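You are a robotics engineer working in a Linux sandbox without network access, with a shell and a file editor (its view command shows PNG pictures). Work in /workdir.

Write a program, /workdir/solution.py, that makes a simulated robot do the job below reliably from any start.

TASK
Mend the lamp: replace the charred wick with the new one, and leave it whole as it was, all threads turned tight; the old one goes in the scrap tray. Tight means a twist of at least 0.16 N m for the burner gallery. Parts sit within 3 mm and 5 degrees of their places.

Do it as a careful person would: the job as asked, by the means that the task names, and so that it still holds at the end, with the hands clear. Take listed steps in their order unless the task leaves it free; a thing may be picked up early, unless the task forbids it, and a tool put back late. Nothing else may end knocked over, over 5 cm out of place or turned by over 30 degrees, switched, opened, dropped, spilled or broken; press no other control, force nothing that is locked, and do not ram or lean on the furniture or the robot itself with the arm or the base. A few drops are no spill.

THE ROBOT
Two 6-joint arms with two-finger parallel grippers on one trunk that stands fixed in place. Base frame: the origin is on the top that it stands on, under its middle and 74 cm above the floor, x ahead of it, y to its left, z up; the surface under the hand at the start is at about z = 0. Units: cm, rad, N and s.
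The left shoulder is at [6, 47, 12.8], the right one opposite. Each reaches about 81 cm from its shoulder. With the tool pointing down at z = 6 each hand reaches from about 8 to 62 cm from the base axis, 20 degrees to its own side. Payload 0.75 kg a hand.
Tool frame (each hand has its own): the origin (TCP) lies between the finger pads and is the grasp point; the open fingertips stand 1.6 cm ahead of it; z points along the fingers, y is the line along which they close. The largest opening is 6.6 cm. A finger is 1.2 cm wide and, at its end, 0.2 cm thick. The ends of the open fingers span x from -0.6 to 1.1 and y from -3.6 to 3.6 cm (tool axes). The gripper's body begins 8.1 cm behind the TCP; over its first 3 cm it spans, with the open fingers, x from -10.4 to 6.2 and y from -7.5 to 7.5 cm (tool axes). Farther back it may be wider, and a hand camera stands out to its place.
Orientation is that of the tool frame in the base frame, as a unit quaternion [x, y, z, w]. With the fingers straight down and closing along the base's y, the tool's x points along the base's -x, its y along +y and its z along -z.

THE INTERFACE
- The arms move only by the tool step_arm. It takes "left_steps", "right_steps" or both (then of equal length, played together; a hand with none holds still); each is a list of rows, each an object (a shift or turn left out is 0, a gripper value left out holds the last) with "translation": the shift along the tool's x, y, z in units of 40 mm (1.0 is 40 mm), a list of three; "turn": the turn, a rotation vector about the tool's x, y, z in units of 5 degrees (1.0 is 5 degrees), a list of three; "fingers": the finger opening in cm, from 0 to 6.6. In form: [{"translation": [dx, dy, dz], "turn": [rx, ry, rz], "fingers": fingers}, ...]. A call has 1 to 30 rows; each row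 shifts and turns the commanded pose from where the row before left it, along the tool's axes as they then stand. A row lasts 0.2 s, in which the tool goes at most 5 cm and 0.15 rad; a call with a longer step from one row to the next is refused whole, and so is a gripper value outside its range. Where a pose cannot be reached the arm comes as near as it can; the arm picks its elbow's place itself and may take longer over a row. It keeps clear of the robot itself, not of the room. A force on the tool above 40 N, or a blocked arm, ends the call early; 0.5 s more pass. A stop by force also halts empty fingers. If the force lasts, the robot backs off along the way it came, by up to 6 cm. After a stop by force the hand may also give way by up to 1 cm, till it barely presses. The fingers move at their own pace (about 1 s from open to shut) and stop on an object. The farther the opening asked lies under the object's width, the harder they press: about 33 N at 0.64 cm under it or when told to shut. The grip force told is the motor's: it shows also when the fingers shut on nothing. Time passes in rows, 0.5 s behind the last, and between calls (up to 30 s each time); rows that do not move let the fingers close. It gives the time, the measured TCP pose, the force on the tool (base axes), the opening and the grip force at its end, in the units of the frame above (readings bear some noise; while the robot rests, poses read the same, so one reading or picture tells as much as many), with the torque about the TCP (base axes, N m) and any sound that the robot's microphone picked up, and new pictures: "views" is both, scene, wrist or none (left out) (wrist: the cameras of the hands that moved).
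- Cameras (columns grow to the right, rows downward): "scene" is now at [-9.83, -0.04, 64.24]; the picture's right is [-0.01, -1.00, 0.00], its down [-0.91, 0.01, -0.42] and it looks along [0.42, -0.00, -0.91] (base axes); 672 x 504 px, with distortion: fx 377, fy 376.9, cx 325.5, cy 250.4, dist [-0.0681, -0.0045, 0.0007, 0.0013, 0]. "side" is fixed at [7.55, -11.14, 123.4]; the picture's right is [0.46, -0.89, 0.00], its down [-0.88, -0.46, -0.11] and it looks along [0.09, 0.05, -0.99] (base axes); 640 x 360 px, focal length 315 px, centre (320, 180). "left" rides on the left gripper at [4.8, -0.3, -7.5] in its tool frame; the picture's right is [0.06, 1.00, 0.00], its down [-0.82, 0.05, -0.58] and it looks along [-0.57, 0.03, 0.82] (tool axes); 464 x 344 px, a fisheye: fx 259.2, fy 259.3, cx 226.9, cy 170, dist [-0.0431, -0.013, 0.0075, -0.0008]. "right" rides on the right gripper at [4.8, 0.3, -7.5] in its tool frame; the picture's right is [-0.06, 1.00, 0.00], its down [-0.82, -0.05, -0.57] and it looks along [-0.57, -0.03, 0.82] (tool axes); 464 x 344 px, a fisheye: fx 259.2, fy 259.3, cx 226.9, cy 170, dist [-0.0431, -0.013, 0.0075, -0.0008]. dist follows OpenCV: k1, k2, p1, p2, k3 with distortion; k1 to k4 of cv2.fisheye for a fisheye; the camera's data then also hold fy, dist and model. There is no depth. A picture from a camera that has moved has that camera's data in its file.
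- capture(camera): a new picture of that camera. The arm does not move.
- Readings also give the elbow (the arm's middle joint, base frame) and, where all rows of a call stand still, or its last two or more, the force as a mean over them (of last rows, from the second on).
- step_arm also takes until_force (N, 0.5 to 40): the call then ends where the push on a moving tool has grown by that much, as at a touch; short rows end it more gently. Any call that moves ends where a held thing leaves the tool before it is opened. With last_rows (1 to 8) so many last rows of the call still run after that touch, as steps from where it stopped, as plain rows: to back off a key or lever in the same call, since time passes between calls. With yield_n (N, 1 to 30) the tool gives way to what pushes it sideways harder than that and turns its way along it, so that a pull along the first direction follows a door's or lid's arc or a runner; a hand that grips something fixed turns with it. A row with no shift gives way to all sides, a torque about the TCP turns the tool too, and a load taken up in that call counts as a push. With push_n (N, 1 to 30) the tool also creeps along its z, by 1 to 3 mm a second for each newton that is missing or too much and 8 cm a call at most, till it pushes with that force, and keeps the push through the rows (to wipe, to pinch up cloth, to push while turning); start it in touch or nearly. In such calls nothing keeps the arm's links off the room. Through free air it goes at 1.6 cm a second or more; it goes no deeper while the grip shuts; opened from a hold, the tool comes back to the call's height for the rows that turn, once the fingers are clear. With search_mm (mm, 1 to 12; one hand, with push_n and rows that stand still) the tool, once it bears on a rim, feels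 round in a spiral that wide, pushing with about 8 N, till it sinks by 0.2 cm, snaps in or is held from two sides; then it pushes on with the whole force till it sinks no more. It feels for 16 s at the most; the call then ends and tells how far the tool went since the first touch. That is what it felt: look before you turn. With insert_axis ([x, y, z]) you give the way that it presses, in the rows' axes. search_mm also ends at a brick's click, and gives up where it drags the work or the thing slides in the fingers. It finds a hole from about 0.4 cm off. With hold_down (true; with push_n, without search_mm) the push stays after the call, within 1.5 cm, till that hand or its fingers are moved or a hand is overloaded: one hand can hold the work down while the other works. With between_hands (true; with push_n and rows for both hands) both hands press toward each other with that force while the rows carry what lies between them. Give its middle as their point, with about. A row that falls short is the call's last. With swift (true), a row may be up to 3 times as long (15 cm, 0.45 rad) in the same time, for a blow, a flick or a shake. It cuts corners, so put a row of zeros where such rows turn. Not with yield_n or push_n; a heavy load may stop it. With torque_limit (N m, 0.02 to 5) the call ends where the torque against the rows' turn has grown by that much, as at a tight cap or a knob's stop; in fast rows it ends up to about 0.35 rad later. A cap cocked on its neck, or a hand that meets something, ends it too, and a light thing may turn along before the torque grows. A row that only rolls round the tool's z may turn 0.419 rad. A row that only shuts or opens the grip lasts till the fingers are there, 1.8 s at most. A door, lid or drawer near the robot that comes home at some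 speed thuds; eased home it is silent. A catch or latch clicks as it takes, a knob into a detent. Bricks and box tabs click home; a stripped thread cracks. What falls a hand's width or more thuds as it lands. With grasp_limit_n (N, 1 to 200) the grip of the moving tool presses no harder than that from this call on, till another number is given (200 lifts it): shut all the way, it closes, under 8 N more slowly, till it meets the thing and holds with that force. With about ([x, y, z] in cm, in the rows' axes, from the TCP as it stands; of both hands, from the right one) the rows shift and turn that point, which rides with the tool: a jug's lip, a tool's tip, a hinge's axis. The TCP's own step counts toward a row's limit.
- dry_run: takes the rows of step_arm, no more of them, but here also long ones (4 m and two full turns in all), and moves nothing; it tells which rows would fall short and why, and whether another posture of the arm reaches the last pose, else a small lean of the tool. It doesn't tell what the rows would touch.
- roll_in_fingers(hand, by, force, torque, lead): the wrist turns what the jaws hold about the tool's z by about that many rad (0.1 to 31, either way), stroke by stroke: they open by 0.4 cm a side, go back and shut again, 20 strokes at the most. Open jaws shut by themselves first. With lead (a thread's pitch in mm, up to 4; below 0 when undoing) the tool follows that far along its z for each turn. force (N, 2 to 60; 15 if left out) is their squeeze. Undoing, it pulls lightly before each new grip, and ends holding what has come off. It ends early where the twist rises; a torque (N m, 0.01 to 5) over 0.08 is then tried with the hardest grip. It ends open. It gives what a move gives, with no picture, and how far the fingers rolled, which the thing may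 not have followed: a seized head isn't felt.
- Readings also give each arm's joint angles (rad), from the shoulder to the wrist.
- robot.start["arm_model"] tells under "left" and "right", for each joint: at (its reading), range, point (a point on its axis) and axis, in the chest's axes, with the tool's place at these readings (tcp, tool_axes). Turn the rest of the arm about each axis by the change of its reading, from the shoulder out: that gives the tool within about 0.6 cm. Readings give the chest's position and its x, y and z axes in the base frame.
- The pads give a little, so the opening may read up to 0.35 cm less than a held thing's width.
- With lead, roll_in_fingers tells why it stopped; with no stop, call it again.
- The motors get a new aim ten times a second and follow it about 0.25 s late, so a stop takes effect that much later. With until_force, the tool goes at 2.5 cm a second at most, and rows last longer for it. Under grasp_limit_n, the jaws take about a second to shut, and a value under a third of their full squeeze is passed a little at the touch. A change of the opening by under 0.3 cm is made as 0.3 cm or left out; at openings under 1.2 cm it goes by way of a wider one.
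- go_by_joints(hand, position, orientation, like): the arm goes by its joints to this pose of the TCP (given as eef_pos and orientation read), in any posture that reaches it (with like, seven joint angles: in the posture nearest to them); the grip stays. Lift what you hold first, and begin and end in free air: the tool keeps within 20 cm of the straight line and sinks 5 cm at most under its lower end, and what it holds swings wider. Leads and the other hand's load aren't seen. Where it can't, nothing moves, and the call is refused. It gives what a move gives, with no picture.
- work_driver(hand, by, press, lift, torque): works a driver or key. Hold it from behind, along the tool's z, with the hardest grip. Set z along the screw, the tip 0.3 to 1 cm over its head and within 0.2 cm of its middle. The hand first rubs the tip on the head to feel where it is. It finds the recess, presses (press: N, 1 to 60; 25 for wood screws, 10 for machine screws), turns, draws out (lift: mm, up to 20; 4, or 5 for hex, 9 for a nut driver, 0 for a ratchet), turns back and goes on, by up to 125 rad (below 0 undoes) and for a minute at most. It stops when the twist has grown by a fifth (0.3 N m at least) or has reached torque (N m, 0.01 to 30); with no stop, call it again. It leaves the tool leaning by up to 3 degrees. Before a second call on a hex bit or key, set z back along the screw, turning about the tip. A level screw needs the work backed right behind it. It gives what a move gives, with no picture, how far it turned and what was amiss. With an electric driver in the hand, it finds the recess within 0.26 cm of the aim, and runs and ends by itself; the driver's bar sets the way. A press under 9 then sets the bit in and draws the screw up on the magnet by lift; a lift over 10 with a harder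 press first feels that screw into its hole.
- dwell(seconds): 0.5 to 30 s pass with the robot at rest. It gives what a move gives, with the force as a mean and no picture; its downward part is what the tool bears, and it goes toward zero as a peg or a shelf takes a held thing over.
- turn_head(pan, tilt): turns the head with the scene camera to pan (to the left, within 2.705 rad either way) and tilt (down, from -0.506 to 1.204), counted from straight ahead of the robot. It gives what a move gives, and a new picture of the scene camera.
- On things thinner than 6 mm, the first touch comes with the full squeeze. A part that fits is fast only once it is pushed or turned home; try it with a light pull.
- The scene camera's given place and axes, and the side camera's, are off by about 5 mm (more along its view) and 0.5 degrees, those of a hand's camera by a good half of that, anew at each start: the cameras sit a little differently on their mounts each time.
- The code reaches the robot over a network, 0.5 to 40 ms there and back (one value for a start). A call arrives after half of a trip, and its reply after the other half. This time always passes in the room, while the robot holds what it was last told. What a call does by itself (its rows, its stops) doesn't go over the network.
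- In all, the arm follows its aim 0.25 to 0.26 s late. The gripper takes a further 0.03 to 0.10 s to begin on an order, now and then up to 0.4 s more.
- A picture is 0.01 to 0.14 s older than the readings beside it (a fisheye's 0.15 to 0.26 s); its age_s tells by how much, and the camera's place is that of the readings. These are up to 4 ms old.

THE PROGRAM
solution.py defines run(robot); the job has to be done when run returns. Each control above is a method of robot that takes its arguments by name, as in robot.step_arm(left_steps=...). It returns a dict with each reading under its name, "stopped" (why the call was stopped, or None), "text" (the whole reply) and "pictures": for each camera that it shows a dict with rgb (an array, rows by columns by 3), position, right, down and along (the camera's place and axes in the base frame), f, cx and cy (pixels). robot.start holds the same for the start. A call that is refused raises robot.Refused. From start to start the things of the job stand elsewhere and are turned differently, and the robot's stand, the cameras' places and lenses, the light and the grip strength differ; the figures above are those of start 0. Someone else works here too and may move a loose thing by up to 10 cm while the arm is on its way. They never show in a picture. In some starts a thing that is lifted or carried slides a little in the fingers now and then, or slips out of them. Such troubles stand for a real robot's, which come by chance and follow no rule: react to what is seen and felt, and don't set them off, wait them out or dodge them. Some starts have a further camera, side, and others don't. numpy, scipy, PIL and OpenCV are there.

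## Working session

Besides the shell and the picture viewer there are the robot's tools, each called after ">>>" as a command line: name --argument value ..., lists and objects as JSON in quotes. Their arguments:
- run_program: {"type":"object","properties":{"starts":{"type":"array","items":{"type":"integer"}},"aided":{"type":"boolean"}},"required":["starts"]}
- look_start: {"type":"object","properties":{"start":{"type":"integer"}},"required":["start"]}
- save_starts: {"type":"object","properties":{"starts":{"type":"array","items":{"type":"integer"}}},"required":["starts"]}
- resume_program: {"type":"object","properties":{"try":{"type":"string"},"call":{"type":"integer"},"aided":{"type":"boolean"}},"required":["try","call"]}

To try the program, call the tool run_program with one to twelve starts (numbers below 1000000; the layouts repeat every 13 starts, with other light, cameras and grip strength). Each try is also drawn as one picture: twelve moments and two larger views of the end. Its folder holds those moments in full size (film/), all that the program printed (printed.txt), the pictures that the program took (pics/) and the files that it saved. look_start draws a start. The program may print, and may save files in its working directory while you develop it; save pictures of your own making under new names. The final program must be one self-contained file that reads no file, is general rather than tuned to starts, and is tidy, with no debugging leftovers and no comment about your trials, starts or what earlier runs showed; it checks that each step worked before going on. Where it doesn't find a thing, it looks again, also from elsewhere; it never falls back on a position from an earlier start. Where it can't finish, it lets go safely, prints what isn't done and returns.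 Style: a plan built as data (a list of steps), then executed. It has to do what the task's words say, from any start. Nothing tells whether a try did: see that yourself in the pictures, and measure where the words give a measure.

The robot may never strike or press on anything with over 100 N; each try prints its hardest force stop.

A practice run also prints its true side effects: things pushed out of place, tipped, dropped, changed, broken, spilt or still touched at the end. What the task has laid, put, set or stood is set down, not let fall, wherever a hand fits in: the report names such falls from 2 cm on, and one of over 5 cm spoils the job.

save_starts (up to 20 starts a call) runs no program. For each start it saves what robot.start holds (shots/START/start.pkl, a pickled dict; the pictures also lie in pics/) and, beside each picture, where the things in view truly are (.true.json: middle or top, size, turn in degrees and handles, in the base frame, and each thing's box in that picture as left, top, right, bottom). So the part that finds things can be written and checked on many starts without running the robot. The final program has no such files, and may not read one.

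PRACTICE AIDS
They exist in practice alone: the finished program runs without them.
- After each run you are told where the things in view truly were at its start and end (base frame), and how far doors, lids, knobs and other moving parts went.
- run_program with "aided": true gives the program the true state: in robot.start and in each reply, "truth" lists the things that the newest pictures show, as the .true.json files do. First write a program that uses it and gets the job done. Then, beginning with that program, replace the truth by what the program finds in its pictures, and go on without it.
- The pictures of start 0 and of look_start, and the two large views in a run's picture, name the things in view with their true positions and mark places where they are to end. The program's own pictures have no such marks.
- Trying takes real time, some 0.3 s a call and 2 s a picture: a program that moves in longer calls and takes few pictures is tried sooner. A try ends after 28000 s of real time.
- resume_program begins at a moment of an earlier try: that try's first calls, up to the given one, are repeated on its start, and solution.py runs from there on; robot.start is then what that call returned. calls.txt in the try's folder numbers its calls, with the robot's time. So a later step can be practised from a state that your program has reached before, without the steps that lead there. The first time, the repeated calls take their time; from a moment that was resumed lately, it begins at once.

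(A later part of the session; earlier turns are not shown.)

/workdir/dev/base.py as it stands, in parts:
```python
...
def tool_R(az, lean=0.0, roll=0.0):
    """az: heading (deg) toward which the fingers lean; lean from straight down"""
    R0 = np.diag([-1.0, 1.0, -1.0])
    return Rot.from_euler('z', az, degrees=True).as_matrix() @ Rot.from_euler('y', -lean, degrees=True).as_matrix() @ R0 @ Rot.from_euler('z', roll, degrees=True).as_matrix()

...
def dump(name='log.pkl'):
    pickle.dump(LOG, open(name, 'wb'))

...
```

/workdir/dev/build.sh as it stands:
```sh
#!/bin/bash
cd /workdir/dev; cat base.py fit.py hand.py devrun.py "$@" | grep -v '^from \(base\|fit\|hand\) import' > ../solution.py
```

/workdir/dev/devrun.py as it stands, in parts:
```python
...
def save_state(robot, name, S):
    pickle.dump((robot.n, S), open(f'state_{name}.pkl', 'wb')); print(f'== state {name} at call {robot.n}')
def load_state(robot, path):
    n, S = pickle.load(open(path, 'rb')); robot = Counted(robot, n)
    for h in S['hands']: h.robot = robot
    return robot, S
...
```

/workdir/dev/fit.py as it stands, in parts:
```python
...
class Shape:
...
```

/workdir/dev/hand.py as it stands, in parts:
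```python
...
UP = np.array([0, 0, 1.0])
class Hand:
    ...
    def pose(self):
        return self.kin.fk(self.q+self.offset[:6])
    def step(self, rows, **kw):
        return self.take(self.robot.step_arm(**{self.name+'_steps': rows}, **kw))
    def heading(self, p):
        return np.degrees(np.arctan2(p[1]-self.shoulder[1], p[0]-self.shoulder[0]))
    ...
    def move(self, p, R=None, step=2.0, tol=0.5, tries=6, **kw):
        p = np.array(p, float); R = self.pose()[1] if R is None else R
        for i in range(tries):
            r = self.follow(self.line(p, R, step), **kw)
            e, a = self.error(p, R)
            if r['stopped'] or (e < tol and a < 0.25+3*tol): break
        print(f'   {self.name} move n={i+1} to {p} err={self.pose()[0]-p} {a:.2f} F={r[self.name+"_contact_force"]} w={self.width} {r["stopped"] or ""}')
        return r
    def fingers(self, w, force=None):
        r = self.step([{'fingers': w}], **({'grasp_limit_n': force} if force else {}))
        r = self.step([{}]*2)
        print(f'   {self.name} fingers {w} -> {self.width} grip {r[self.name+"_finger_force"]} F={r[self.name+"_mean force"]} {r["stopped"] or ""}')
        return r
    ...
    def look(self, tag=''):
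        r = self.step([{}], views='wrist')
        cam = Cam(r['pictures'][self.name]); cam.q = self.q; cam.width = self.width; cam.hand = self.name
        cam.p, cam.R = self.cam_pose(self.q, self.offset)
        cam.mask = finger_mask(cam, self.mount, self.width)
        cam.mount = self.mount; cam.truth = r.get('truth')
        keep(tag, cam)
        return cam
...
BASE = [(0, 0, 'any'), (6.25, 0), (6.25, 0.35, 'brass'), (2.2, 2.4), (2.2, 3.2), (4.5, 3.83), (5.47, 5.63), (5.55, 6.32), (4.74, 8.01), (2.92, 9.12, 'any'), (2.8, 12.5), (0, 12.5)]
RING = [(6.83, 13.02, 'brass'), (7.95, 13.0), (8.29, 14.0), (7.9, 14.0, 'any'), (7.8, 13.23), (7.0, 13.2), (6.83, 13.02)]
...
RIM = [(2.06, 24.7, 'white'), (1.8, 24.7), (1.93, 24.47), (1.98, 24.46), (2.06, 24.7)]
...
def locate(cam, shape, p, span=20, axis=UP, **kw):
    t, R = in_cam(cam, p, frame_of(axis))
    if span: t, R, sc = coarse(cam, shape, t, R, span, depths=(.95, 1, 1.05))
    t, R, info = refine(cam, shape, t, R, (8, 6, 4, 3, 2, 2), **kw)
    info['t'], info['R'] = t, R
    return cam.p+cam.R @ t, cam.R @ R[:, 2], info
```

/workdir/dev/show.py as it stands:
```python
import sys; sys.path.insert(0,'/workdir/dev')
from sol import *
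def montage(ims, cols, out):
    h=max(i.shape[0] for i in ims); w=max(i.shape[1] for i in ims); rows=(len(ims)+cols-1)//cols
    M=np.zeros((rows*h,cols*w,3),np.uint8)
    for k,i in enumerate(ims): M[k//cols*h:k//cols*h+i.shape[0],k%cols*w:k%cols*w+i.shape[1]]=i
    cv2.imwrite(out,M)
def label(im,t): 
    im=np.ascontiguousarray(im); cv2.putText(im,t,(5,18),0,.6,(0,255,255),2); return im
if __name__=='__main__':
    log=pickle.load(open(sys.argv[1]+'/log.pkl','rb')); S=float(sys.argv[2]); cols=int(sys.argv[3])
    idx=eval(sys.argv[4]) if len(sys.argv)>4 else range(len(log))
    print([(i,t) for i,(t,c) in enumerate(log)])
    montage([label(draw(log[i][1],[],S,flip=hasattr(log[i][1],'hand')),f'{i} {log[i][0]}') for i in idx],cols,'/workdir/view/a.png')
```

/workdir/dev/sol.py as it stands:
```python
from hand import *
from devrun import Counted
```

View /workdir/view/b.png

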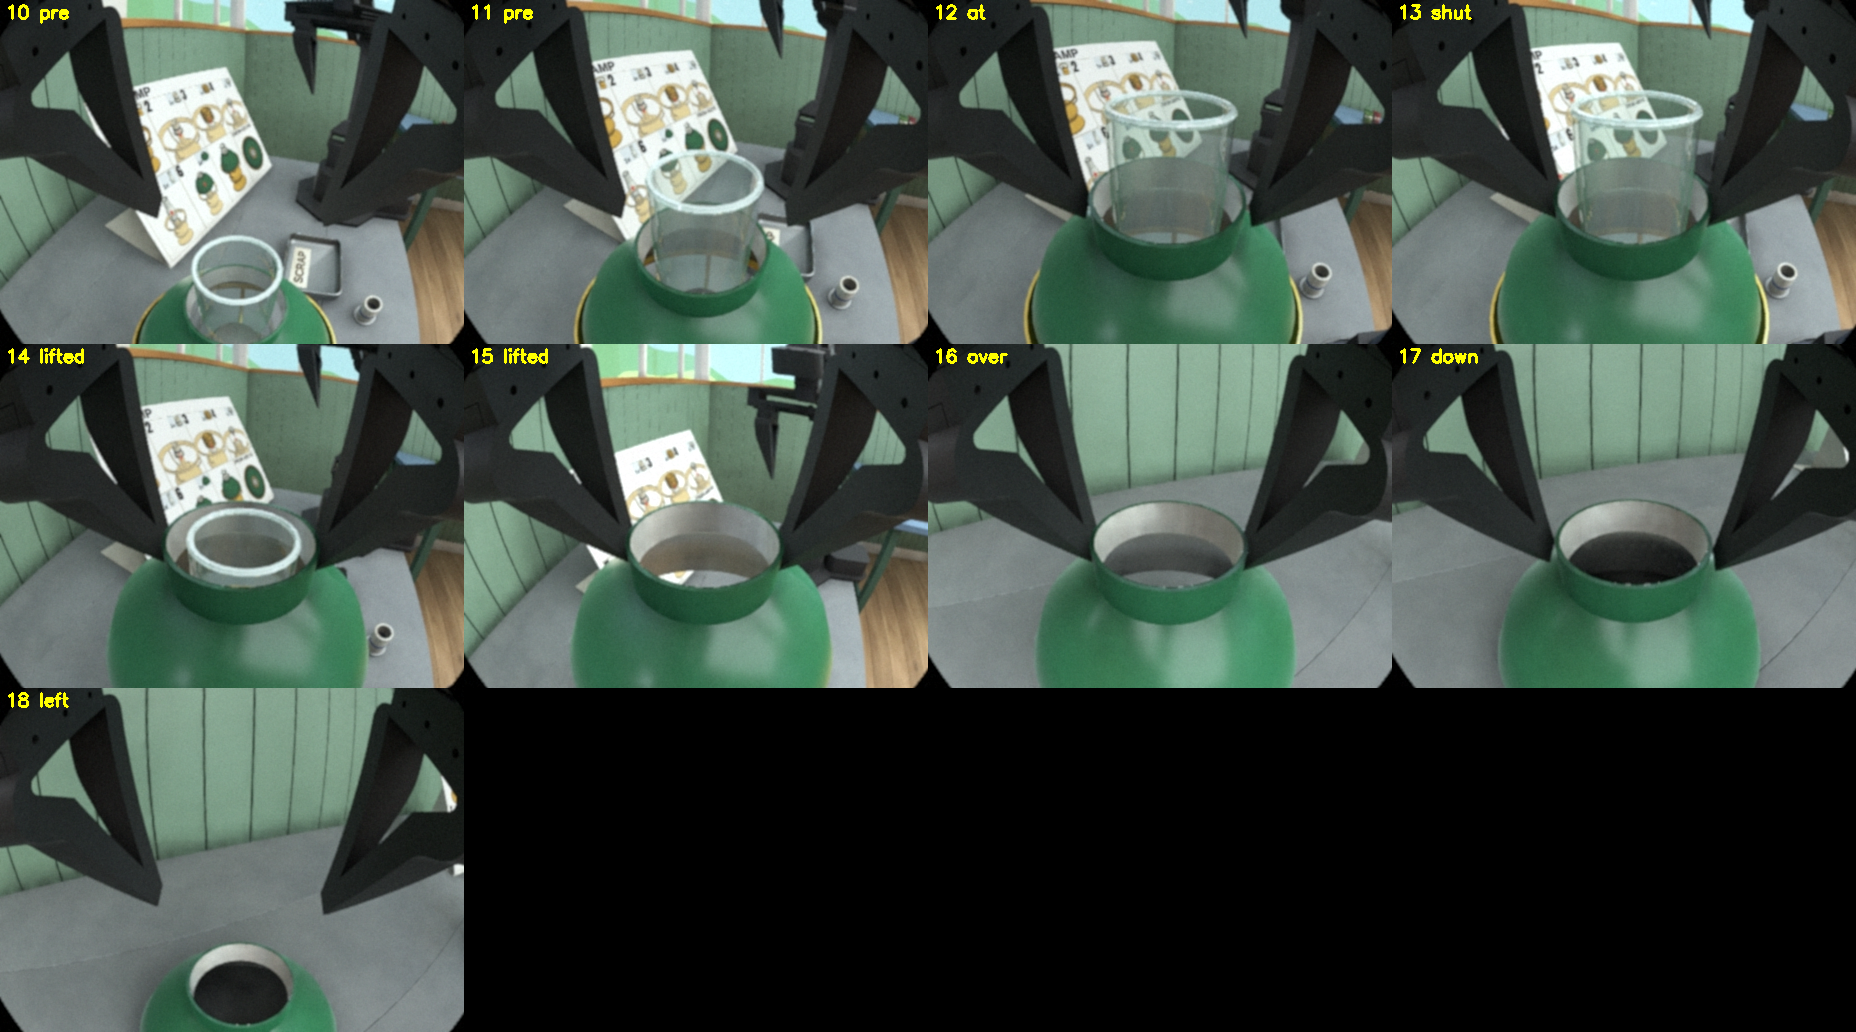

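View /workdir/view/a.png

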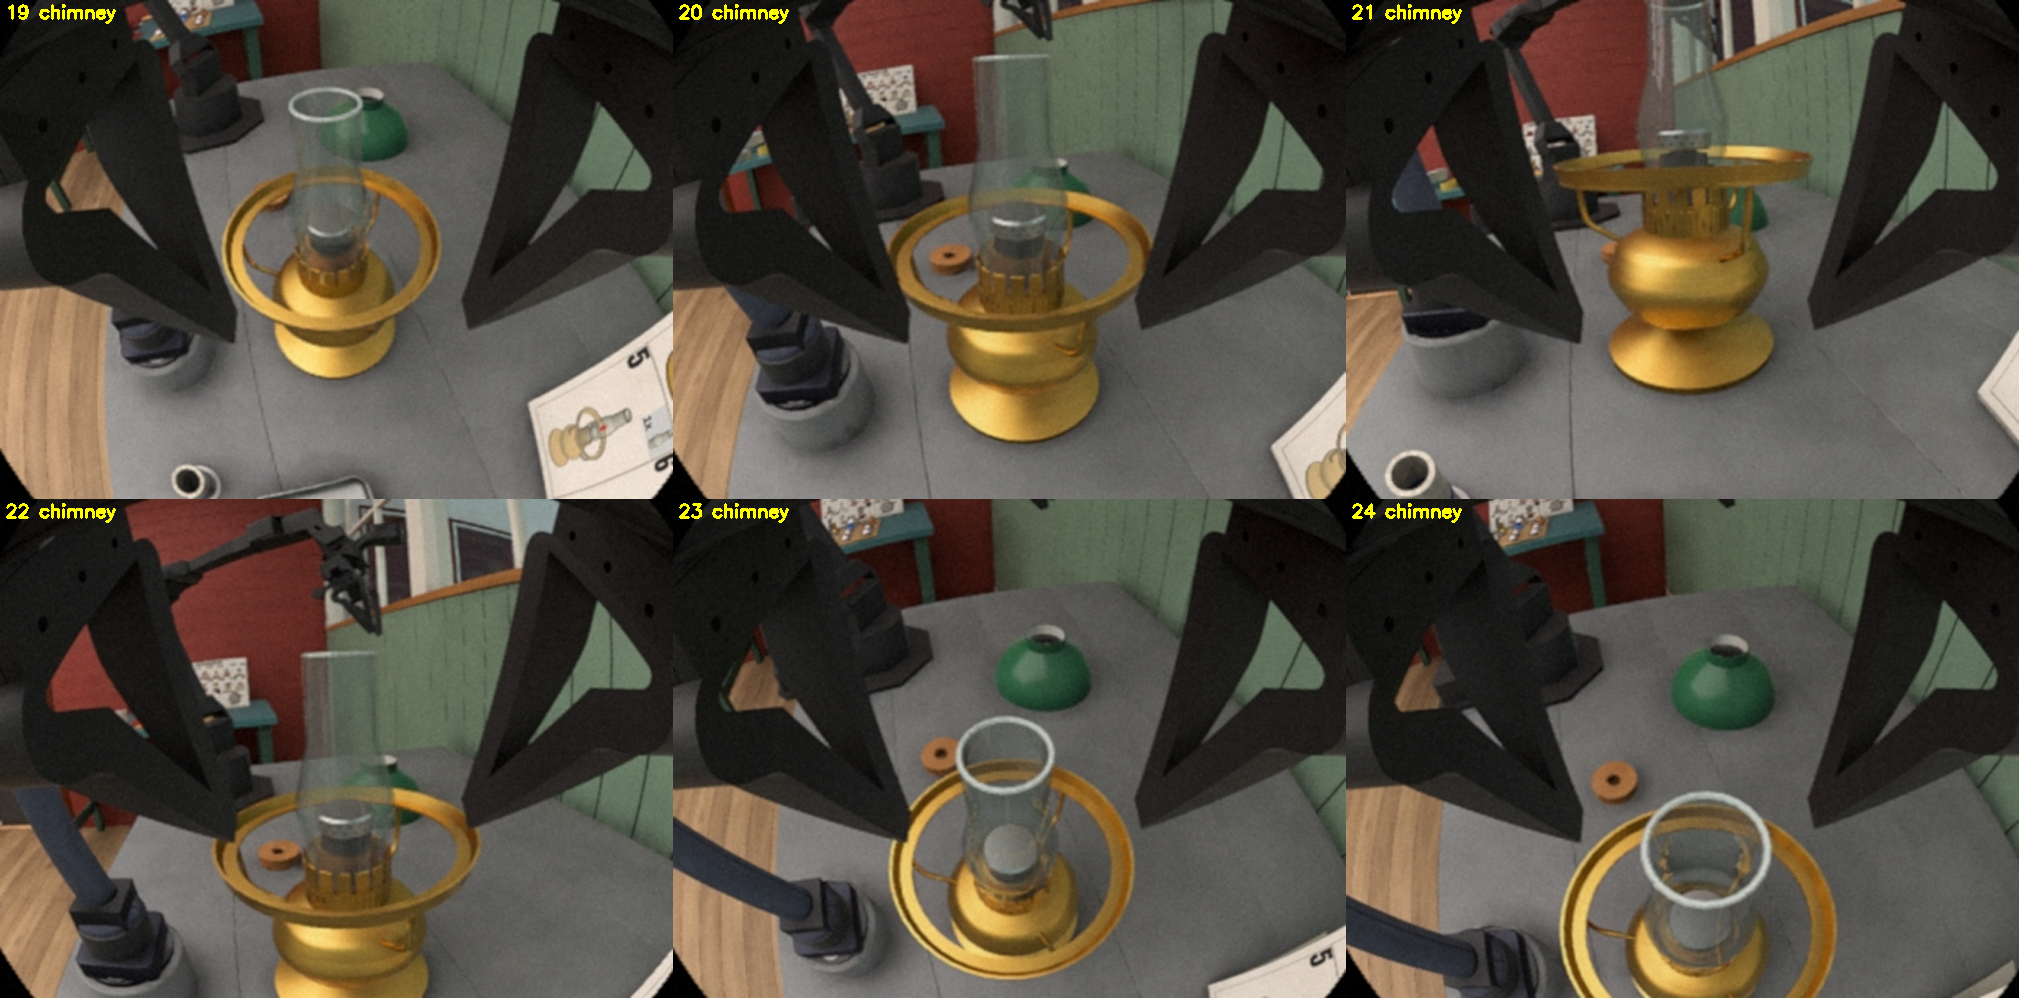

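```bash
cd /workdir && cat > dev/e6.py <<'EOF'
def tr(h, *names):
    for t in h.r.get('truth') or []:
        if any(n in t['name'] for n in names): print('      truth', t['name'], t.get('centre'), 'yaw', t.get('yaw'), 'tilt', t.get('tilt'), t.get('size'))
BARE = Shape(BASE, RING, RIM)
def run(robot):
    robot, S = load_state(robot, '/workdir/runs/007_start0/state_looked.pkl')
    L, Rt = S['hands']; lamp = S['lamp']
    try:
        h = L; az = h.heading(lamp); R = tool_R(az, 20); G = np.array([0.3, 0, 0.5])
        u = np.array([np.cos(np.radians(az)), np.sin(np.radians(az)), 0])
        h.move(lamp-5*u+UP*29, R, tol=.3); h.move(lamp+UP*28-R @ G, R, tol=.2)
        p, ax, info = locate(h.look('pre'), BARE, lamp, 10); print('lamp', p+21*ax, ax[:2]*57.3, info['n'], info['share'])
        p = p+22*ax-22*UP
        h.move(p+UP*23-R @ G, R, tol=.08, step=.7)
        h.look('at'); h.fingers(0, 12); h.look('shut')
        for z in (24, 26, 29.5):
            h.move(p+z*UP-R @ G, R, tol=.15, step=.5)
            h.look('lifted'); tr(h, 'chimney', 'base')
        spot = np.array([32., 16, 0])
        h.move(spot+UP*29.5-R @ G, R)
        R = tool_R(h.heading(spot), 20)
        h.move(spot+UP*14-R @ G, R, tol=.2); h.look('over')
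        h.move(spot+UP*11.8-R @ G, R, tol=.15, step=.5); h.fingers(6.6); h.look('down'); tr(h, 'chimney')
        h.move(spot+UP*18-R @ G, R); h.look('left')
        h.move(spot+UP*28-R @ G, R)
        save_state(robot, 'chimney', S)
        for back, z, lean in [(10, 17, 30), (7, 19, 10), (2, 20, 10)]:
            h.move(lamp-u*back+UP*z, tool_R(az, lean), tries=1); h.look('spreader')
        R = tool_R(az, 10); G = np.array([0.35, 0, 1.0])
        h.move(p+UP*15-R @ G, R, tol=.08, step=.7)
        h.look('at'); h.fingers(0, 12); h.look('shut')
        for z in (16, 17.5, 20):
            h.move(p+z*UP-R @ G, R, tol=.15, step=.5)
            h.look('lifted'); tr(h, 'spreader', 'base')
        holder = np.array([14.5, 20, 0]); R = tool_R(h.heading(holder), 10)
        h.move(holder+UP*20-R @ G, R)
        h.move(holder+UP*8-R @ G, R, tol=.1); h.look('holder')
        h.move(holder+UP*5-R @ G, R, tol=.1); h.look('holder'); tr(h, 'spreader', 'holder')
        save_state(robot, 'spreader', S)
        h = Rt; az = h.heading(lamp); u = np.array([np.cos(np.radians(az)), np.sin(np.radians(az)), 0])
        for back, z, lean in [(12, 13, 35), (10, 17, 30), (7, 19, 10), (2, 19, 10), (0, 17, 0)]:
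            h.move(lamp-u*back+UP*z, tool_R(az, lean), tries=1); h.look('gallery')
        save_state(robot, 'looked', S)
    finally:
        dump()
EOF
dev/build.sh e6.py
```

```text
(no output)
```

>>> resume_program --try "007_start0" --call 71 --aided true

```text
start 0: the program ran to its end; ended at 213 s after 85 calls; force stops 0; side effects: none; picture: runs/008_start0/film.png
truly, at the start (base frame, cm): lamp base middle [17.8, -1.2, 7.0], turned -109.0 degrees; new wick middle [1.2, -15.1, 1.8], turned -102.0 degrees; lamp chimney middle [17.8, -1.2, 17.9], turned -109.0 degrees; lamp shade middle [17.8, -1.2, 17.3], turned -109.0 degrees; flame spreader middle [17.8, -1.2, 13.9], turned -109.0 degrees; scrap top [10.9, -23.5, 0.4], turned -89.0 degrees; leaflet middle [38.3, -39.1, 13.3], turned -102.0 degrees; scrap tray middle [10.9, -23.5, 1.1], turned -89.0 degrees
truly, at the end (base frame, cm): lamp base middle [17.7, -1.2, 7.0], turned -110.0 degrees; new wick middle [1.2, -15.1, 1.8], turned -102.0 degrees; lamp chimney middle [32.1, 15.6, 6.8], turned -83.0 degrees; lamp shade middle [32.1, 31.9, 4.1], turned -63.0 degrees; burner gallery middle [17.7, -1.2, 11.2], turned -110.0 degrees; flame spreader middle [17.7, -1.2, 13.9], turned -110.0 degrees; charred wick middle [17.7, -1.2, 12.2], turned -110.0 degrees; scrap top [10.9, -23.5, 0.4], turned -89.0 degrees; wooden holder middle [14.5, 20.0, 0.8], turned -121.0 degrees; scrap tray middle [10.9, -23.5, 1.1], turned -89.0 degrees; leaflet middle [38.3, -39.1, 13.3], turned -102.0 degrees
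1 0.08] 0.67 F=[-6.1, 6.2, -6.0] w=6.6 
== state chimney at call 110
   left move n=1 to [15.42  8.51 17.  ] err=[-0.18 -0.13  0.43] 0.72 F=[0.0, -0.5, 5.1] w=6.6 
   left move n=1 to [16.14  5.6  19.  ] err=[ 0.03  0.02 -0.37] 0.43 F=[-4.2, 11.0, -4.1] w=6.6 
   left move n=1 to [17.32  0.74 20.  ] err=[ 0.12 -0.15  0.04] 0.37 F=[-2.3, 13.0, -5.7] w=6.6 
   left move n=3 to [17.75 -0.96 16.07] err=[-0.07 -0.01  0.01] 0.24 F=[-3.5, 14.6, -4.9] w=6.6 
   left fingers 0 -> 3.44 grip 9.9 F=[-0.44, 4.51, 0.24] 
   left move n=6 to [17.75 -0.96 17.07] err=[-0.12 -0.03 -0.23] 0.35 F=[-0.4, -4.8, -10.8] w=3.44 
      truth lamp base [17.7, -1.2, 7.0] yaw -110.0 tilt 0 [16.5, 16.5, 14.0]
      truth flame spreader [17.7, -1.2, 13.9] yaw -110.0 tilt 0 [3.6, 3.6, 3.3]
   [131] step_arm {} | t: 183.8 / stopped in row 3 (left hand): the held thing left the tool; the commanded pose is now the measured one
   left move n=1 to [17.75 -0.96 18.57] err=[ 0.33 -0.27  1.19] 2.50 F=[1.4, -4.5, 2.1] w=1.33 stopped in row 3 (left hand): the held thing left the tool; the commanded pose is now the measured one
      truth lamp base [17.7, -1.2, 7.0] yaw -110.0 tilt 0 [16.5, 16.5, 14.0]
      truth flame spreader [17.7, -1.2, 13.9] yaw -110.0 tilt 0 [3.6, 3.6, 3.3]
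   left move n=2 to [17.75 -0.96 21.07] err=[ 0.01 -0.01 -0.01] 0.16 F=[-3.1, 12.1, -3.8] w=0.0 
      truth lamp base [17.7, -1.2, 7.0] yaw -110.0 tilt 0 [16.5, 16.5, 14.0]
      truth flame spreader [17.7, -1.2, 13.9] yaw -110.0 tilt 0 [3.6, 3.6, 3.3]
   left move n=1 to [14.55 19.84 21.05] err=[0.3  0.18 0.17] 0.59 F=[2.3, -8.8, 3.4] w=0.0 
   left move n=6 to [14.55 19.84  9.05] err=[0.07 0.01 0.02] 0.61 F=[0.9, -3.4, 0.2] w=0.0 
   left move n=2 to [14.55 19.84  6.05] err=[-0.07  0.03  0.02] 0.12 F=[-0.5, -1.4, 2.9] w=0.0 
      truth flame spreader [17.7, -1.2, 13.9] yaw -110.0 tilt 0 [3.6, 3.6, 3.3]
      truth wooden holder [14.5, 20.0, 0.8] yaw -121.0 tilt 0 [5.2, 5.2, 1.6]
== state spreader at call 146
   right move n=1 to [ 14.81 -12.82  13.  ] err=[ 0.13 -0.14 -0.2 ] 0.75 F=[0.5, 1.3, 4.5] w=6.6 
   right move n=1 to [ 15.31 -10.88  17.  ] err=[-0.    0.   -0.14] 0.76 F=[-1.2, -7.6, -2.9] w=6.6 
   right move n=1 to [16.06 -7.98 19.  ] err=[-0.01 -0.02  0.08] 0.51 F=[-2.8, -9.1, -3.6] w=6.6 
   right move n=1 to [17.3  -3.14 19.  ] err=[-0.08  0.06 -0.1 ] 0.31 F=[-0.7, -11.6, -4.1] w=6.6 
   right move n=1 to [17.8 -1.2 17. ] err=[0.15 0.02 0.15] 0.74 F=[-2.7, -13.8, -4.0] w=6.6 
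== state looked at call 156
```

```bash
cd /workdir && head -24 runs/008_start0/printed.txt; python3 dev/show.py runs/008_start0 1.0 4 "range(0,20)"; cp view/a.png view/b.png; python3 dev/show.py runs/008_start0 1.45 3 "[9,10,19,20,21,22]"
```

```text
   left move n=3 to [16.61  3.66 29.  ] err=[ 0.05  0.15 -0.13] 0.41 F=[0.1, -5.1, 0.9] w=6.6 
   left move n=3 to [17.83 -1.31 28.57] err=[-0.07  0.05  0.06] 0.31 F=[0.3, 0.2, -5.8] w=6.6 
lamp [17.7  -0.79 21.03] [ 0.43 -0.32] 217 0.9004149377593361
   left move n=6 to [17.74 -0.91 23.6 ] err=[0.21 0.07 0.06] 0.08 F=[-3.2, 9.1, -5.4] w=6.6 
   left fingers 0 -> 4.11 grip 9.8 F=[-1.9, 5.15, 0.03] 
   left move n=1 to [17.74 -0.91 24.6 ] err=[-0.01  0.09  0.04] 0.14 F=[-1.8, 10.1, -7.8] w=4.11 
      truth lamp base [17.8, -1.2, 7.0] yaw -109.0 tilt 0 [16.5, 16.5, 14.0]
      truth lamp chimney [17.7, -1.1, 18.9] yaw -109.0 tilt 1 [5.9, 5.9, 13.5]
   left move n=4 to [17.74 -0.91 26.6 ] err=[ 0.    0.05 -0.1 ] 0.34 F=[0.2, 2.7, -3.1] w=4.11 
      truth lamp base [17.8, -1.2, 7.0] yaw -109.0 tilt 0 [16.5, 16.5, 14.0]
      truth lamp chimney [17.8, -1.1, 20.8] yaw -110.0 tilt 0 [5.9, 5.9, 13.5]
   left move n=3 to [17.74 -0.91 30.1 ] err=[ 0.    0.03 -0.  ] 0.37 F=[0.6, 0.6, -6.7] w=4.11 
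      truth lamp base [17.8, -1.2, 7.0] yaw -109.0 tilt 0 [16.5, 16.5, 14.0]
      truth lamp chimney [17.7, -1.2, 24.4] yaw -109.0 tilt 1 [5.9, 5.9, 13.5]
   left move n=1 to [32.03 15.89 30.07] err=[ 0.23  0.38 -0.03] 1.17 F=[8.2, -9.0, 4.8] w=4.11 
   left move n=2 to [32.07 15.92 14.57] err=[0.02 0.04 0.02] 0.53 F=[1.3, -1.8, 2.5] w=4.11 
   left move n=1 to [32.07 15.92 12.37] err=[-0.07 -0.05 -0.03] 0.23 F=[0.1, -1.9, 4.4] w=4.11 
   left fingers 6.6 -> 6.6 grip 0.0 F=[0.1, 1.12, 2.45] 
      truth lamp chimney [32.1, 15.6, 6.8] yaw -83.0 tilt 0 [5.9, 5.9, 13.5]
   left move n=1 to [32.07 15.92 18.57] err=[-0.05  0.04 -0.11] 0.68 F=[0.3, 0.5, -6.1] w=6.6 
   left move n=1 to [32.07 15.92 28.57] err=[0.09 0.21 0.08] 0.67 F=[-6.1, 6.2, -6.0] w=6.6 
== state chimney at call 110
   left move n=1 to [15.42  8.51 17.  ] err=[-0.18 -0.13  0.43] 0.72 F=[0.0, -0.5, 5.1] w=6.6 
   left move n=1 to [16.14  5.6  19.  ] err=[ 0.03  0.02 -0.37] 0.43 F=[-4.2, 11.0, -4.1] w=6.6 
[(0, 'pre'), (1, 'at'), (2, 'shut'), (3, 'lifted'), (4, 'lifted'), (5, 'lifted'), (6, 'over'), (7, 'down'), (8, 'left'), (9, 'spreader'), (10, 'spreader'), (11, 'spreader'), (12, 'at'), (13, 'shut'), (14, 'lifted'), (15, 'lifted'), (16, 'lifted'), (17, 'holder'), (18, 'holder'), (19, 'gallery'), (20, 'gallery'), (21, 'gallery'), (22, 'gallery'), (23, 'gallery')]
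[(0, 'pre'), (1, 'at'), (2, 'shut'), (3, 'lifted'), (4, 'lifted'), (5, 'lifted'), (6, 'over'), (7, 'down'), (8, 'left'), (9, 'spreader'), (10, 'spreader'), (11, 'spreader'), (12, 'at'), (13, 'shut'), (14, 'lifted'), (15, 'lifted'), (16, 'lifted'), (17, 'holder'), (18, 'holder'), (19, 'gallery'), (20, 'gallery'), (21, 'gallery'), (22, 'gallery'), (23, 'gallery')]
```

View /workdir/view/b.png

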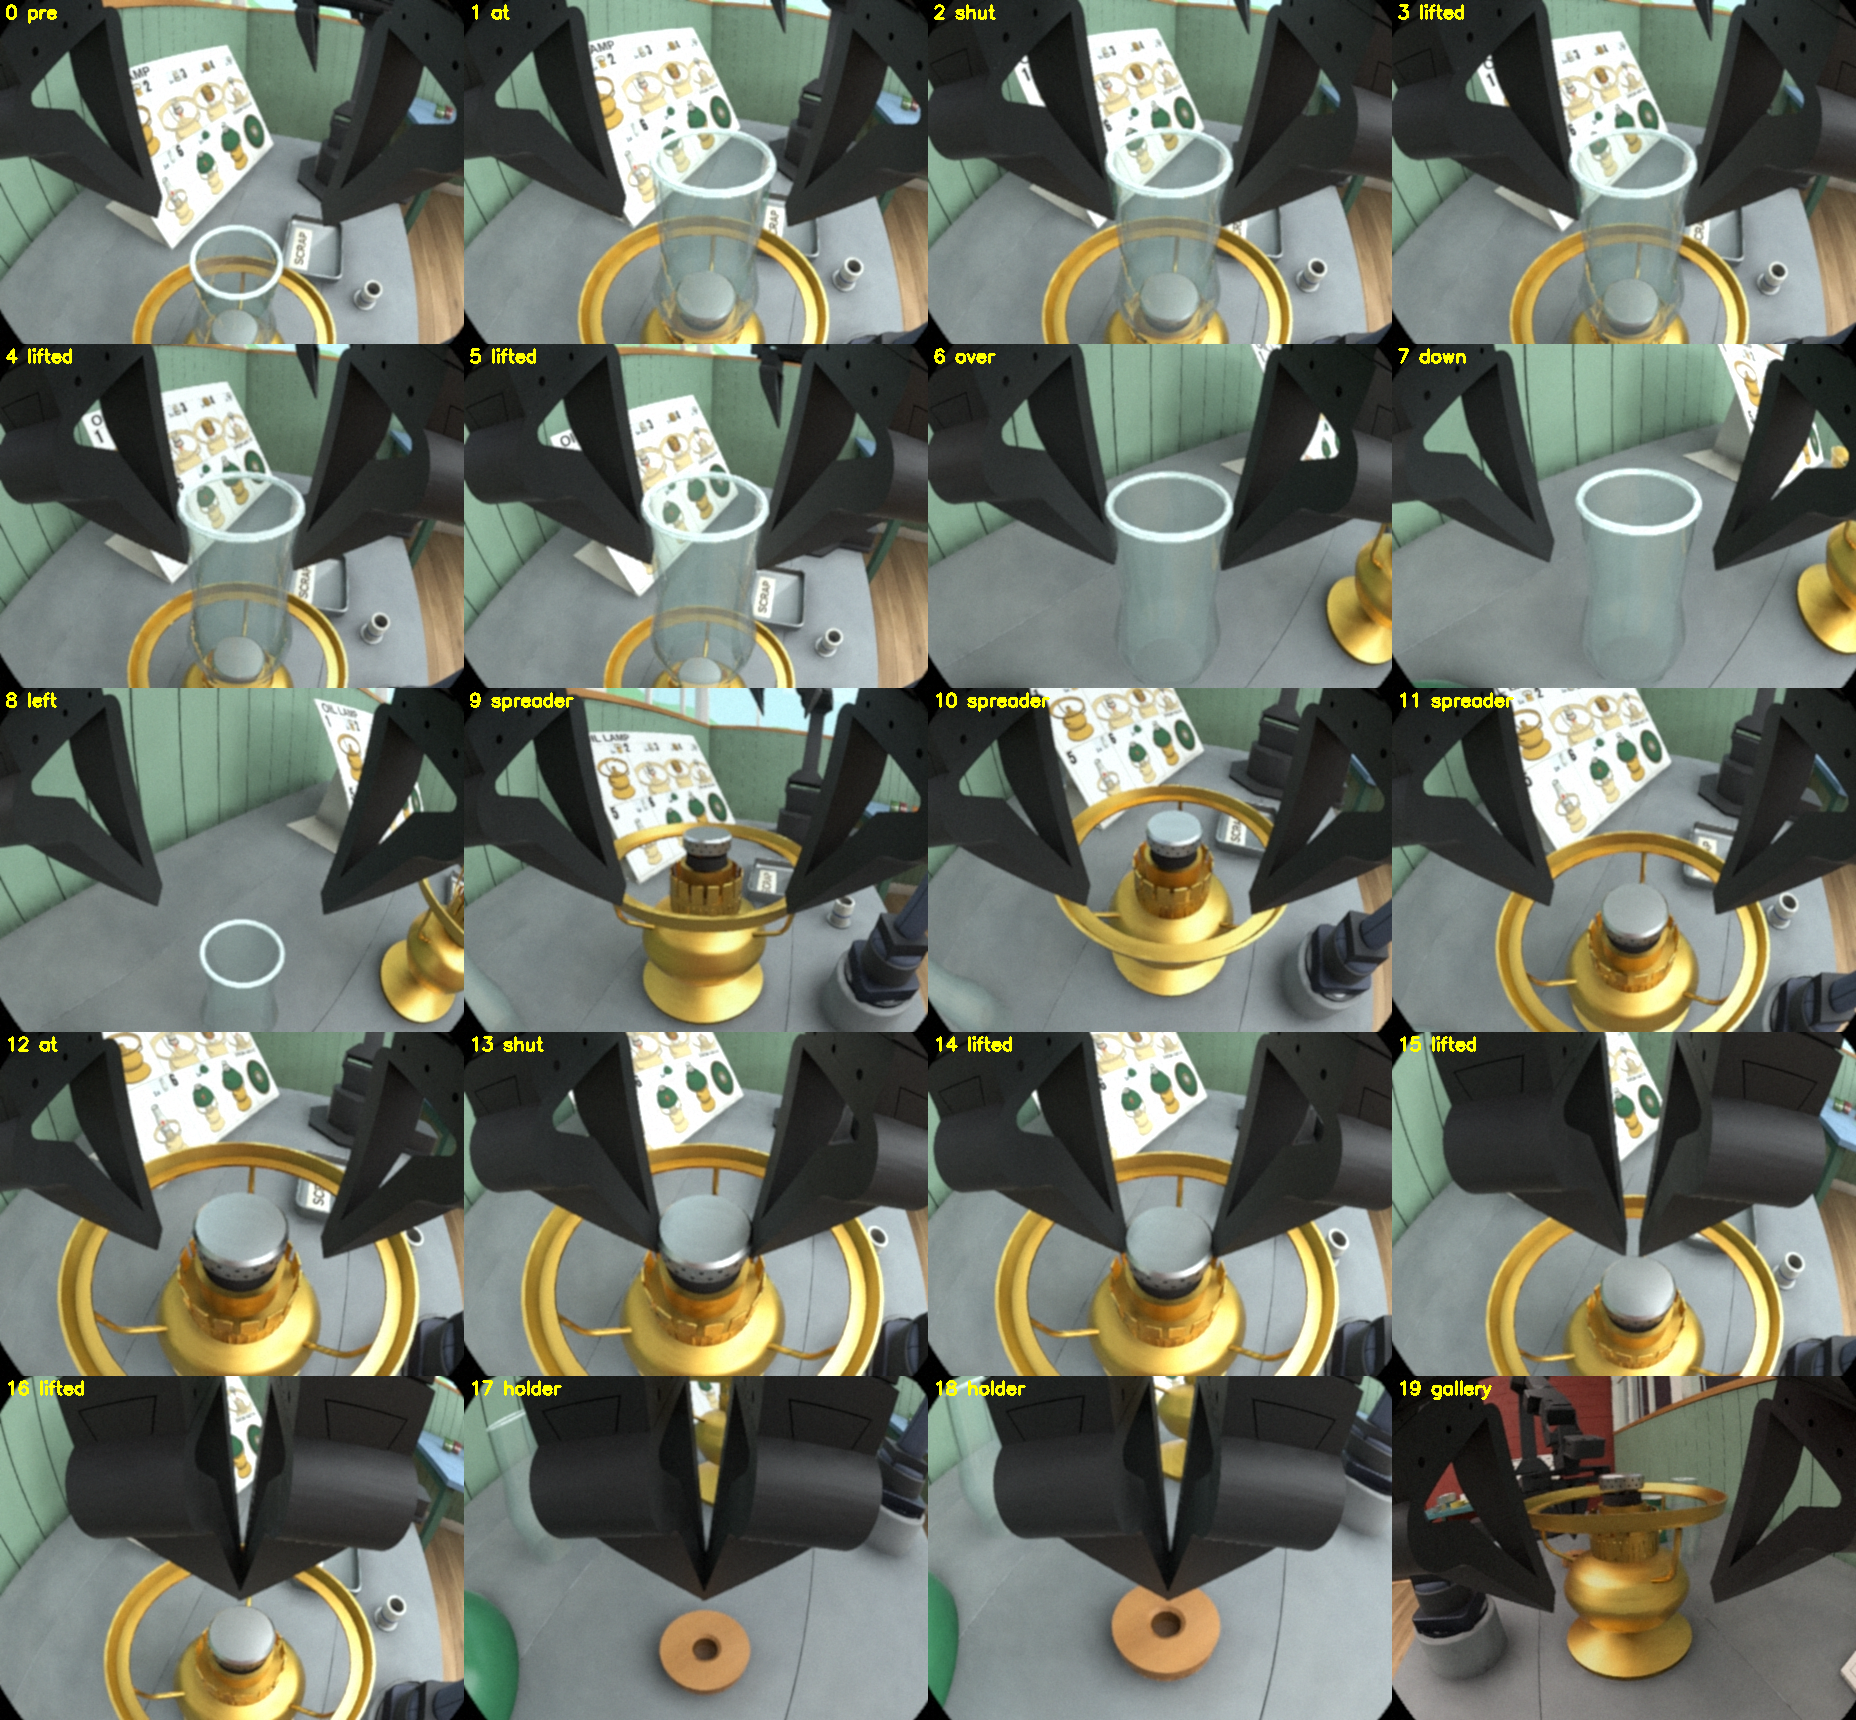

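View /workdir/view/a.png

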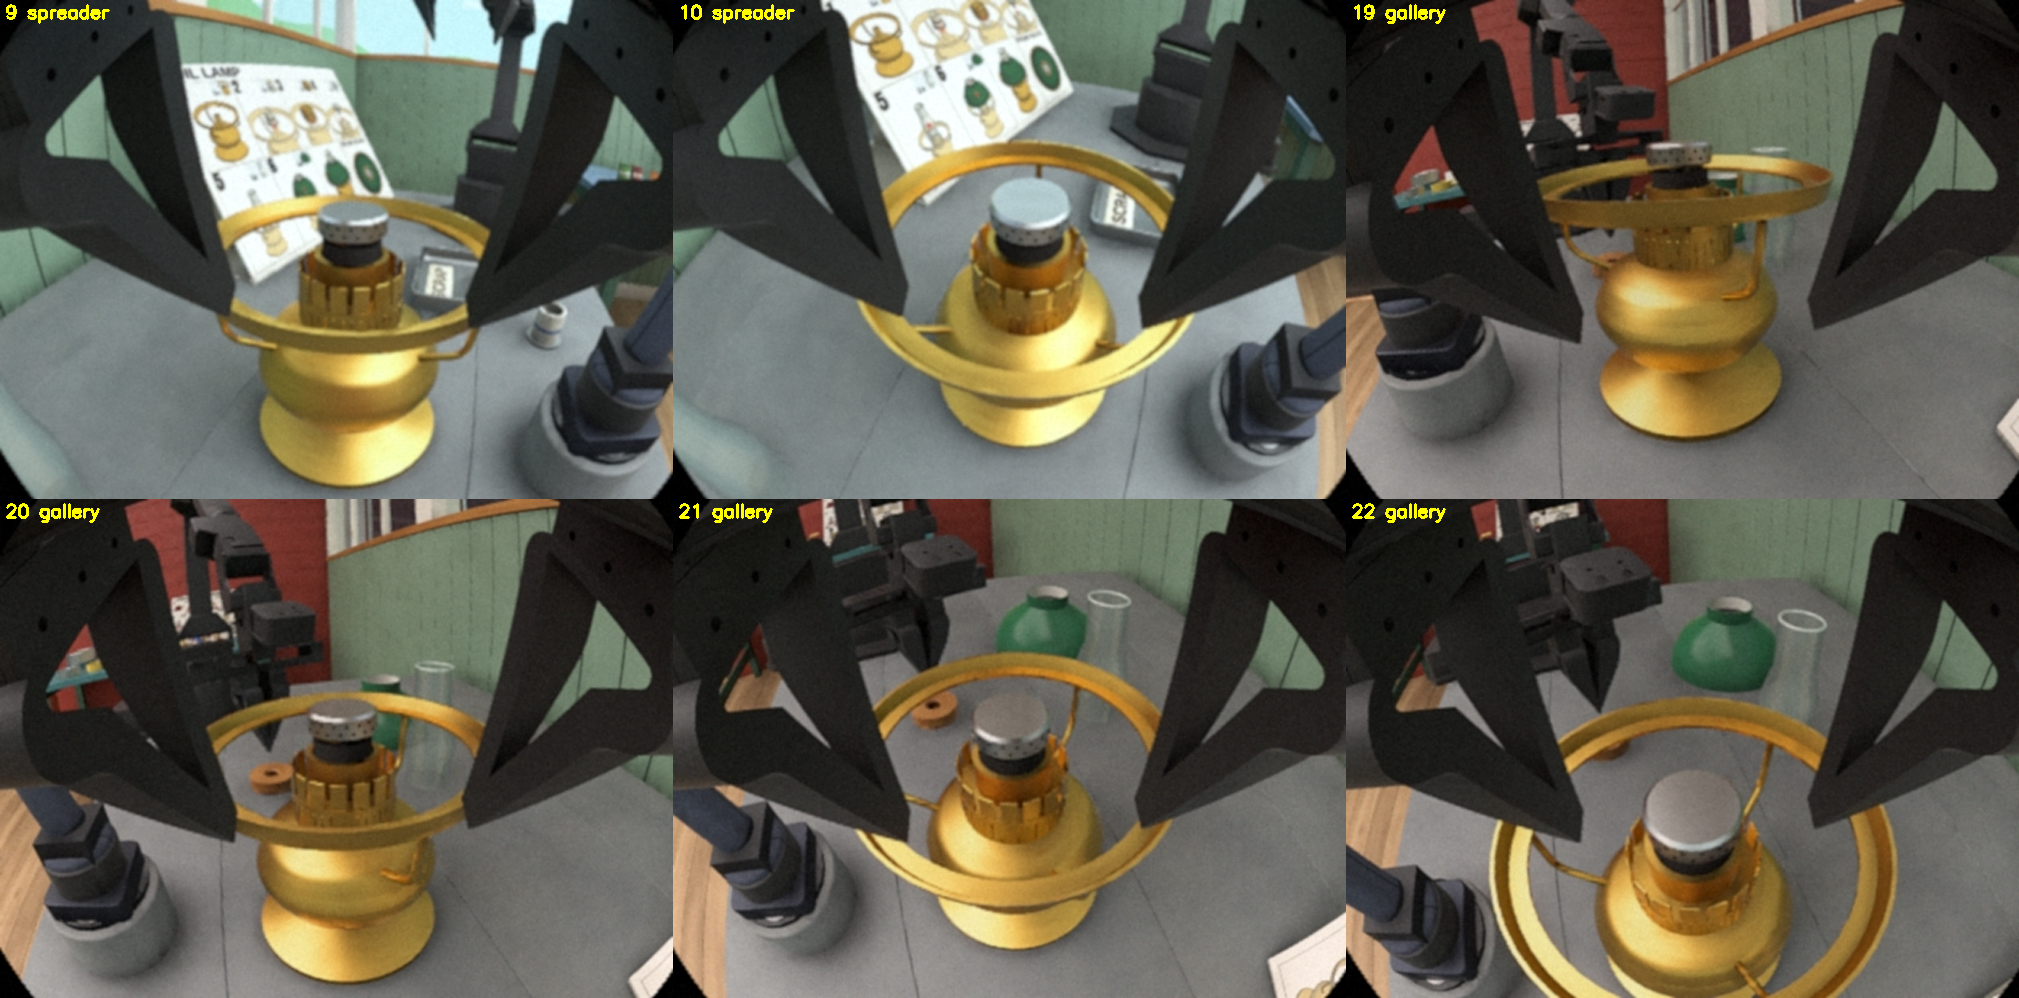

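```bash
cd /workdir && cat >> dev/devrun.py <<'EOF'
def tr(h, *names):
    for t in h.r.get('truth') or []:
        if any(n in t['name'] for n in names): print('      truth', t['name'], t.get('centre'), 'yaw', t.get('yaw'), 'tilt', t.get('tilt'), t.get('size'))
def unit(az): return np.array([np.cos(np.radians(az)), np.sin(np.radians(az)), 0])
EOF
cat > dev/e7.py <<'EOF'
BARE = Shape(BASE, RING)
def run(robot):
    robot, S = load_state(robot, '/workdir/runs/008_start0/state_chimney.pkl')
    L, Rt = S['hands']; lamp = S['lamp']
    try:
        h = L; az = h.heading(lamp); u = unit(az)
        R = tool_R(az, 10); G = np.array([0.35, 0, 0.7])
        h.move(lamp-u*4+UP*24, R, tries=1)
        h.move(lamp+UP*18-R @ G, R, tol=.15)
        p, ax, info = locate(h.look('pre'), BARE, lamp, 10); print('lamp', p+14*ax, ax[:2]*57.3, info['n'], info['share'])
        p = p+14*ax-14*UP
        h.move(p+UP*15-R @ G, R, tol=.08, step=.7)
        h.look('at'); h.fingers(0, 200); h.look('shut')
        save_state(robot, 'grip', S)
        p0, R0 = h.pose()
        for k in range(14):
            h.step([{'translation': (R0.T @ UP*.25/4).tolist()}, {}, {}], views='wrist')
            print(k, h.pose()[0]-p0, h.r['left_mean force'], h.width, h.r['stopped'], h.r['text'].split('\n')[1][:80]); tr(h, 'spreader', 'base')
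        h.look('lifted')
        save_state(robot, 'lifted', S)
    finally:
        dump()
EOF
dev/build.sh e7.py
```

```text
(no output)
```

>>> resume_program --try "008_start0" --call 110 --aided true

```text
start 0: the program ran to its end; ended at 194 s after 32 calls; force stops 0; side effects: ol spreader is still touched; picture: runs/009_start0/film.png
truly, at the start (base frame, cm): lamp base middle [17.8, -1.2, 7.0], turned -109.0 degrees; new wick middle [1.2, -15.1, 1.8], turned -102.0 degrees; lamp chimney middle [17.8, -1.2, 17.9], turned -109.0 degrees; lamp shade middle [17.8, -1.2, 17.3], turned -109.0 degrees; flame spreader middle [17.8, -1.2, 13.9], turned -109.0 degrees; scrap top [10.9, -23.5, 0.4], turned -89.0 degrees; leaflet middle [38.3, -39.1, 13.3], turned -102.0 degrees; scrap tray middle [10.9, -23.5, 1.1], turned -89.0 degrees
truly, at the end (base frame, cm): lamp base middle [17.7, -0.5, 9.0], turned -110.0 degrees; new wick middle [1.2, -15.1, 1.8], turned -102.0 degrees; lamp chimney middle [32.0, 15.7, 6.8], turned -85.0 degrees; lamp shade middle [32.1, 31.9, 4.1], turned -63.0 degrees; burner gallery middle [17.7, -0.6, 13.2], turned -110.0 degrees; flame spreader middle [17.7, -0.6, 15.9], turned -110.0 degrees; charred wick middle [17.7, -0.6, 14.2], turned -110.0 degrees; scrap top [10.9, -23.5, 0.4], turned -89.0 degrees; wooden holder middle [14.5, 20.0, 0.8], turned -121.0 degrees; scrap tray middle [10.9, -23.5, 1.1], turned -89.0 degrees; leaflet middle [38.3, -39.1, 13.3], turned -102.0 degrees
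-0.08  0.47  0.22] [-5.14, 17.56, -18.79] 3.38 None left_eef_pos: [17.73, -0.75, 15.95]
      truth lamp base [17.7, -0.6, 7.2] yaw -110.0 tilt 1 [16.5, 16.5, 14.0]
      truth flame spreader [17.7, -0.7, 14.0] yaw -110.0 tilt 1 [3.6, 3.6, 3.3]
5 [-0.08  0.48  0.33] [-4.29, 15.16, -20.27] 3.38 None left_eef_pos: [17.75, -0.75, 16.03]
      truth lamp base [17.7, -0.6, 7.2] yaw -110.0 tilt 1 [16.5, 16.5, 14.0]
      truth flame spreader [17.7, -0.6, 14.1] yaw -110.0 tilt 1 [3.6, 3.6, 3.3]
6 [-0.11  0.59  0.25] [-3.9, 13.51, -20.77] 3.38 None left_eef_pos: [17.7, -0.66, 16.06]
      truth lamp base [17.6, -0.4, 7.3] yaw -110.0 tilt 1 [16.5, 16.5, 14.0]
      truth flame spreader [17.6, -0.5, 14.1] yaw -110.0 tilt 1 [3.6, 3.6, 3.3]
7 [-0.11  0.59  0.42] [-3.79, 13.34, -21.27] 3.38 None left_eef_pos: [17.71, -0.65, 16.21]
      truth lamp base [17.6, -0.4, 7.4] yaw -110.0 tilt 1 [16.5, 16.5, 14.0]
      truth flame spreader [17.6, -0.5, 14.3] yaw -110.0 tilt 1 [3.6, 3.6, 3.3]
8 [-0.09  0.5   0.79] [-4.35, 14.72, -20.84] 3.38 None left_eef_pos: [17.75, -0.71, 16.57]
      truth lamp base [17.7, -0.5, 7.8] yaw -110.0 tilt 1 [16.5, 16.5, 14.0]
      truth flame spreader [17.7, -0.6, 14.6] yaw -110.0 tilt 1 [3.6, 3.6, 3.3]
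9 [-0.09  0.5   1.09] [-4.23, 15.21, -21.0] 3.38 None left_eef_pos: [17.74, -0.75, 16.9]
      truth lamp base [17.7, -0.5, 8.1] yaw -110.0 tilt 1 [16.5, 16.5, 14.0]
      truth flame spreader [17.7, -0.6, 15.0] yaw -110.0 tilt 1 [3.6, 3.6, 3.3]
10 [-0.09  0.51  1.29] [-3.84, 14.55, -21.37] 3.38 None left_eef_pos: [17.75, -0.71, 17.09]
      truth lamp base [17.7, -0.5, 8.3] yaw -110.0 tilt 1 [16.5, 16.5, 14.0]
      truth flame spreader [17.7, -0.6, 15.2] yaw -110.0 tilt 1 [3.6, 3.6, 3.3]
11 [-0.08  0.5   1.47] [-3.54, 13.4, -21.35] 3.38 None left_eef_pos: [17.75, -0.7, 17.21]
      truth lamp base [17.7, -0.5, 8.4] yaw -110.0 tilt 1 [16.5, 16.5, 14.0]
      truth flame spreader [17.7, -0.6, 15.3] yaw -110.0 tilt 1 [3.6, 3.6, 3.3]
12 [-0.09  0.53  1.71] [-3.2, 13.13, -21.63] 3.38 None left_eef_pos: [17.76, -0.7, 17.49]
      truth lamp base [17.7, -0.5, 8.7] yaw -110.0 tilt 1 [16.5, 16.5, 14.0]
      truth flame spreader [17.7, -0.6, 15.6] yaw -110.0 tilt 1 [3.6, 3.6, 3.3]
13 [-0.08  0.5   2.04] [-3.68, 13.67, -21.8] 3.38 None left_eef_pos: [17.77, -0.74, 17.81]
      truth lamp base [17.7, -0.5, 9.0] yaw -110.0 tilt 1 [16.5, 16.5, 14.0]
      truth flame spreader [17.7, -0.6, 15.9] yaw -110.0 tilt 1 [3.6, 3.6, 3.3]
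== state lifted at call 142
```

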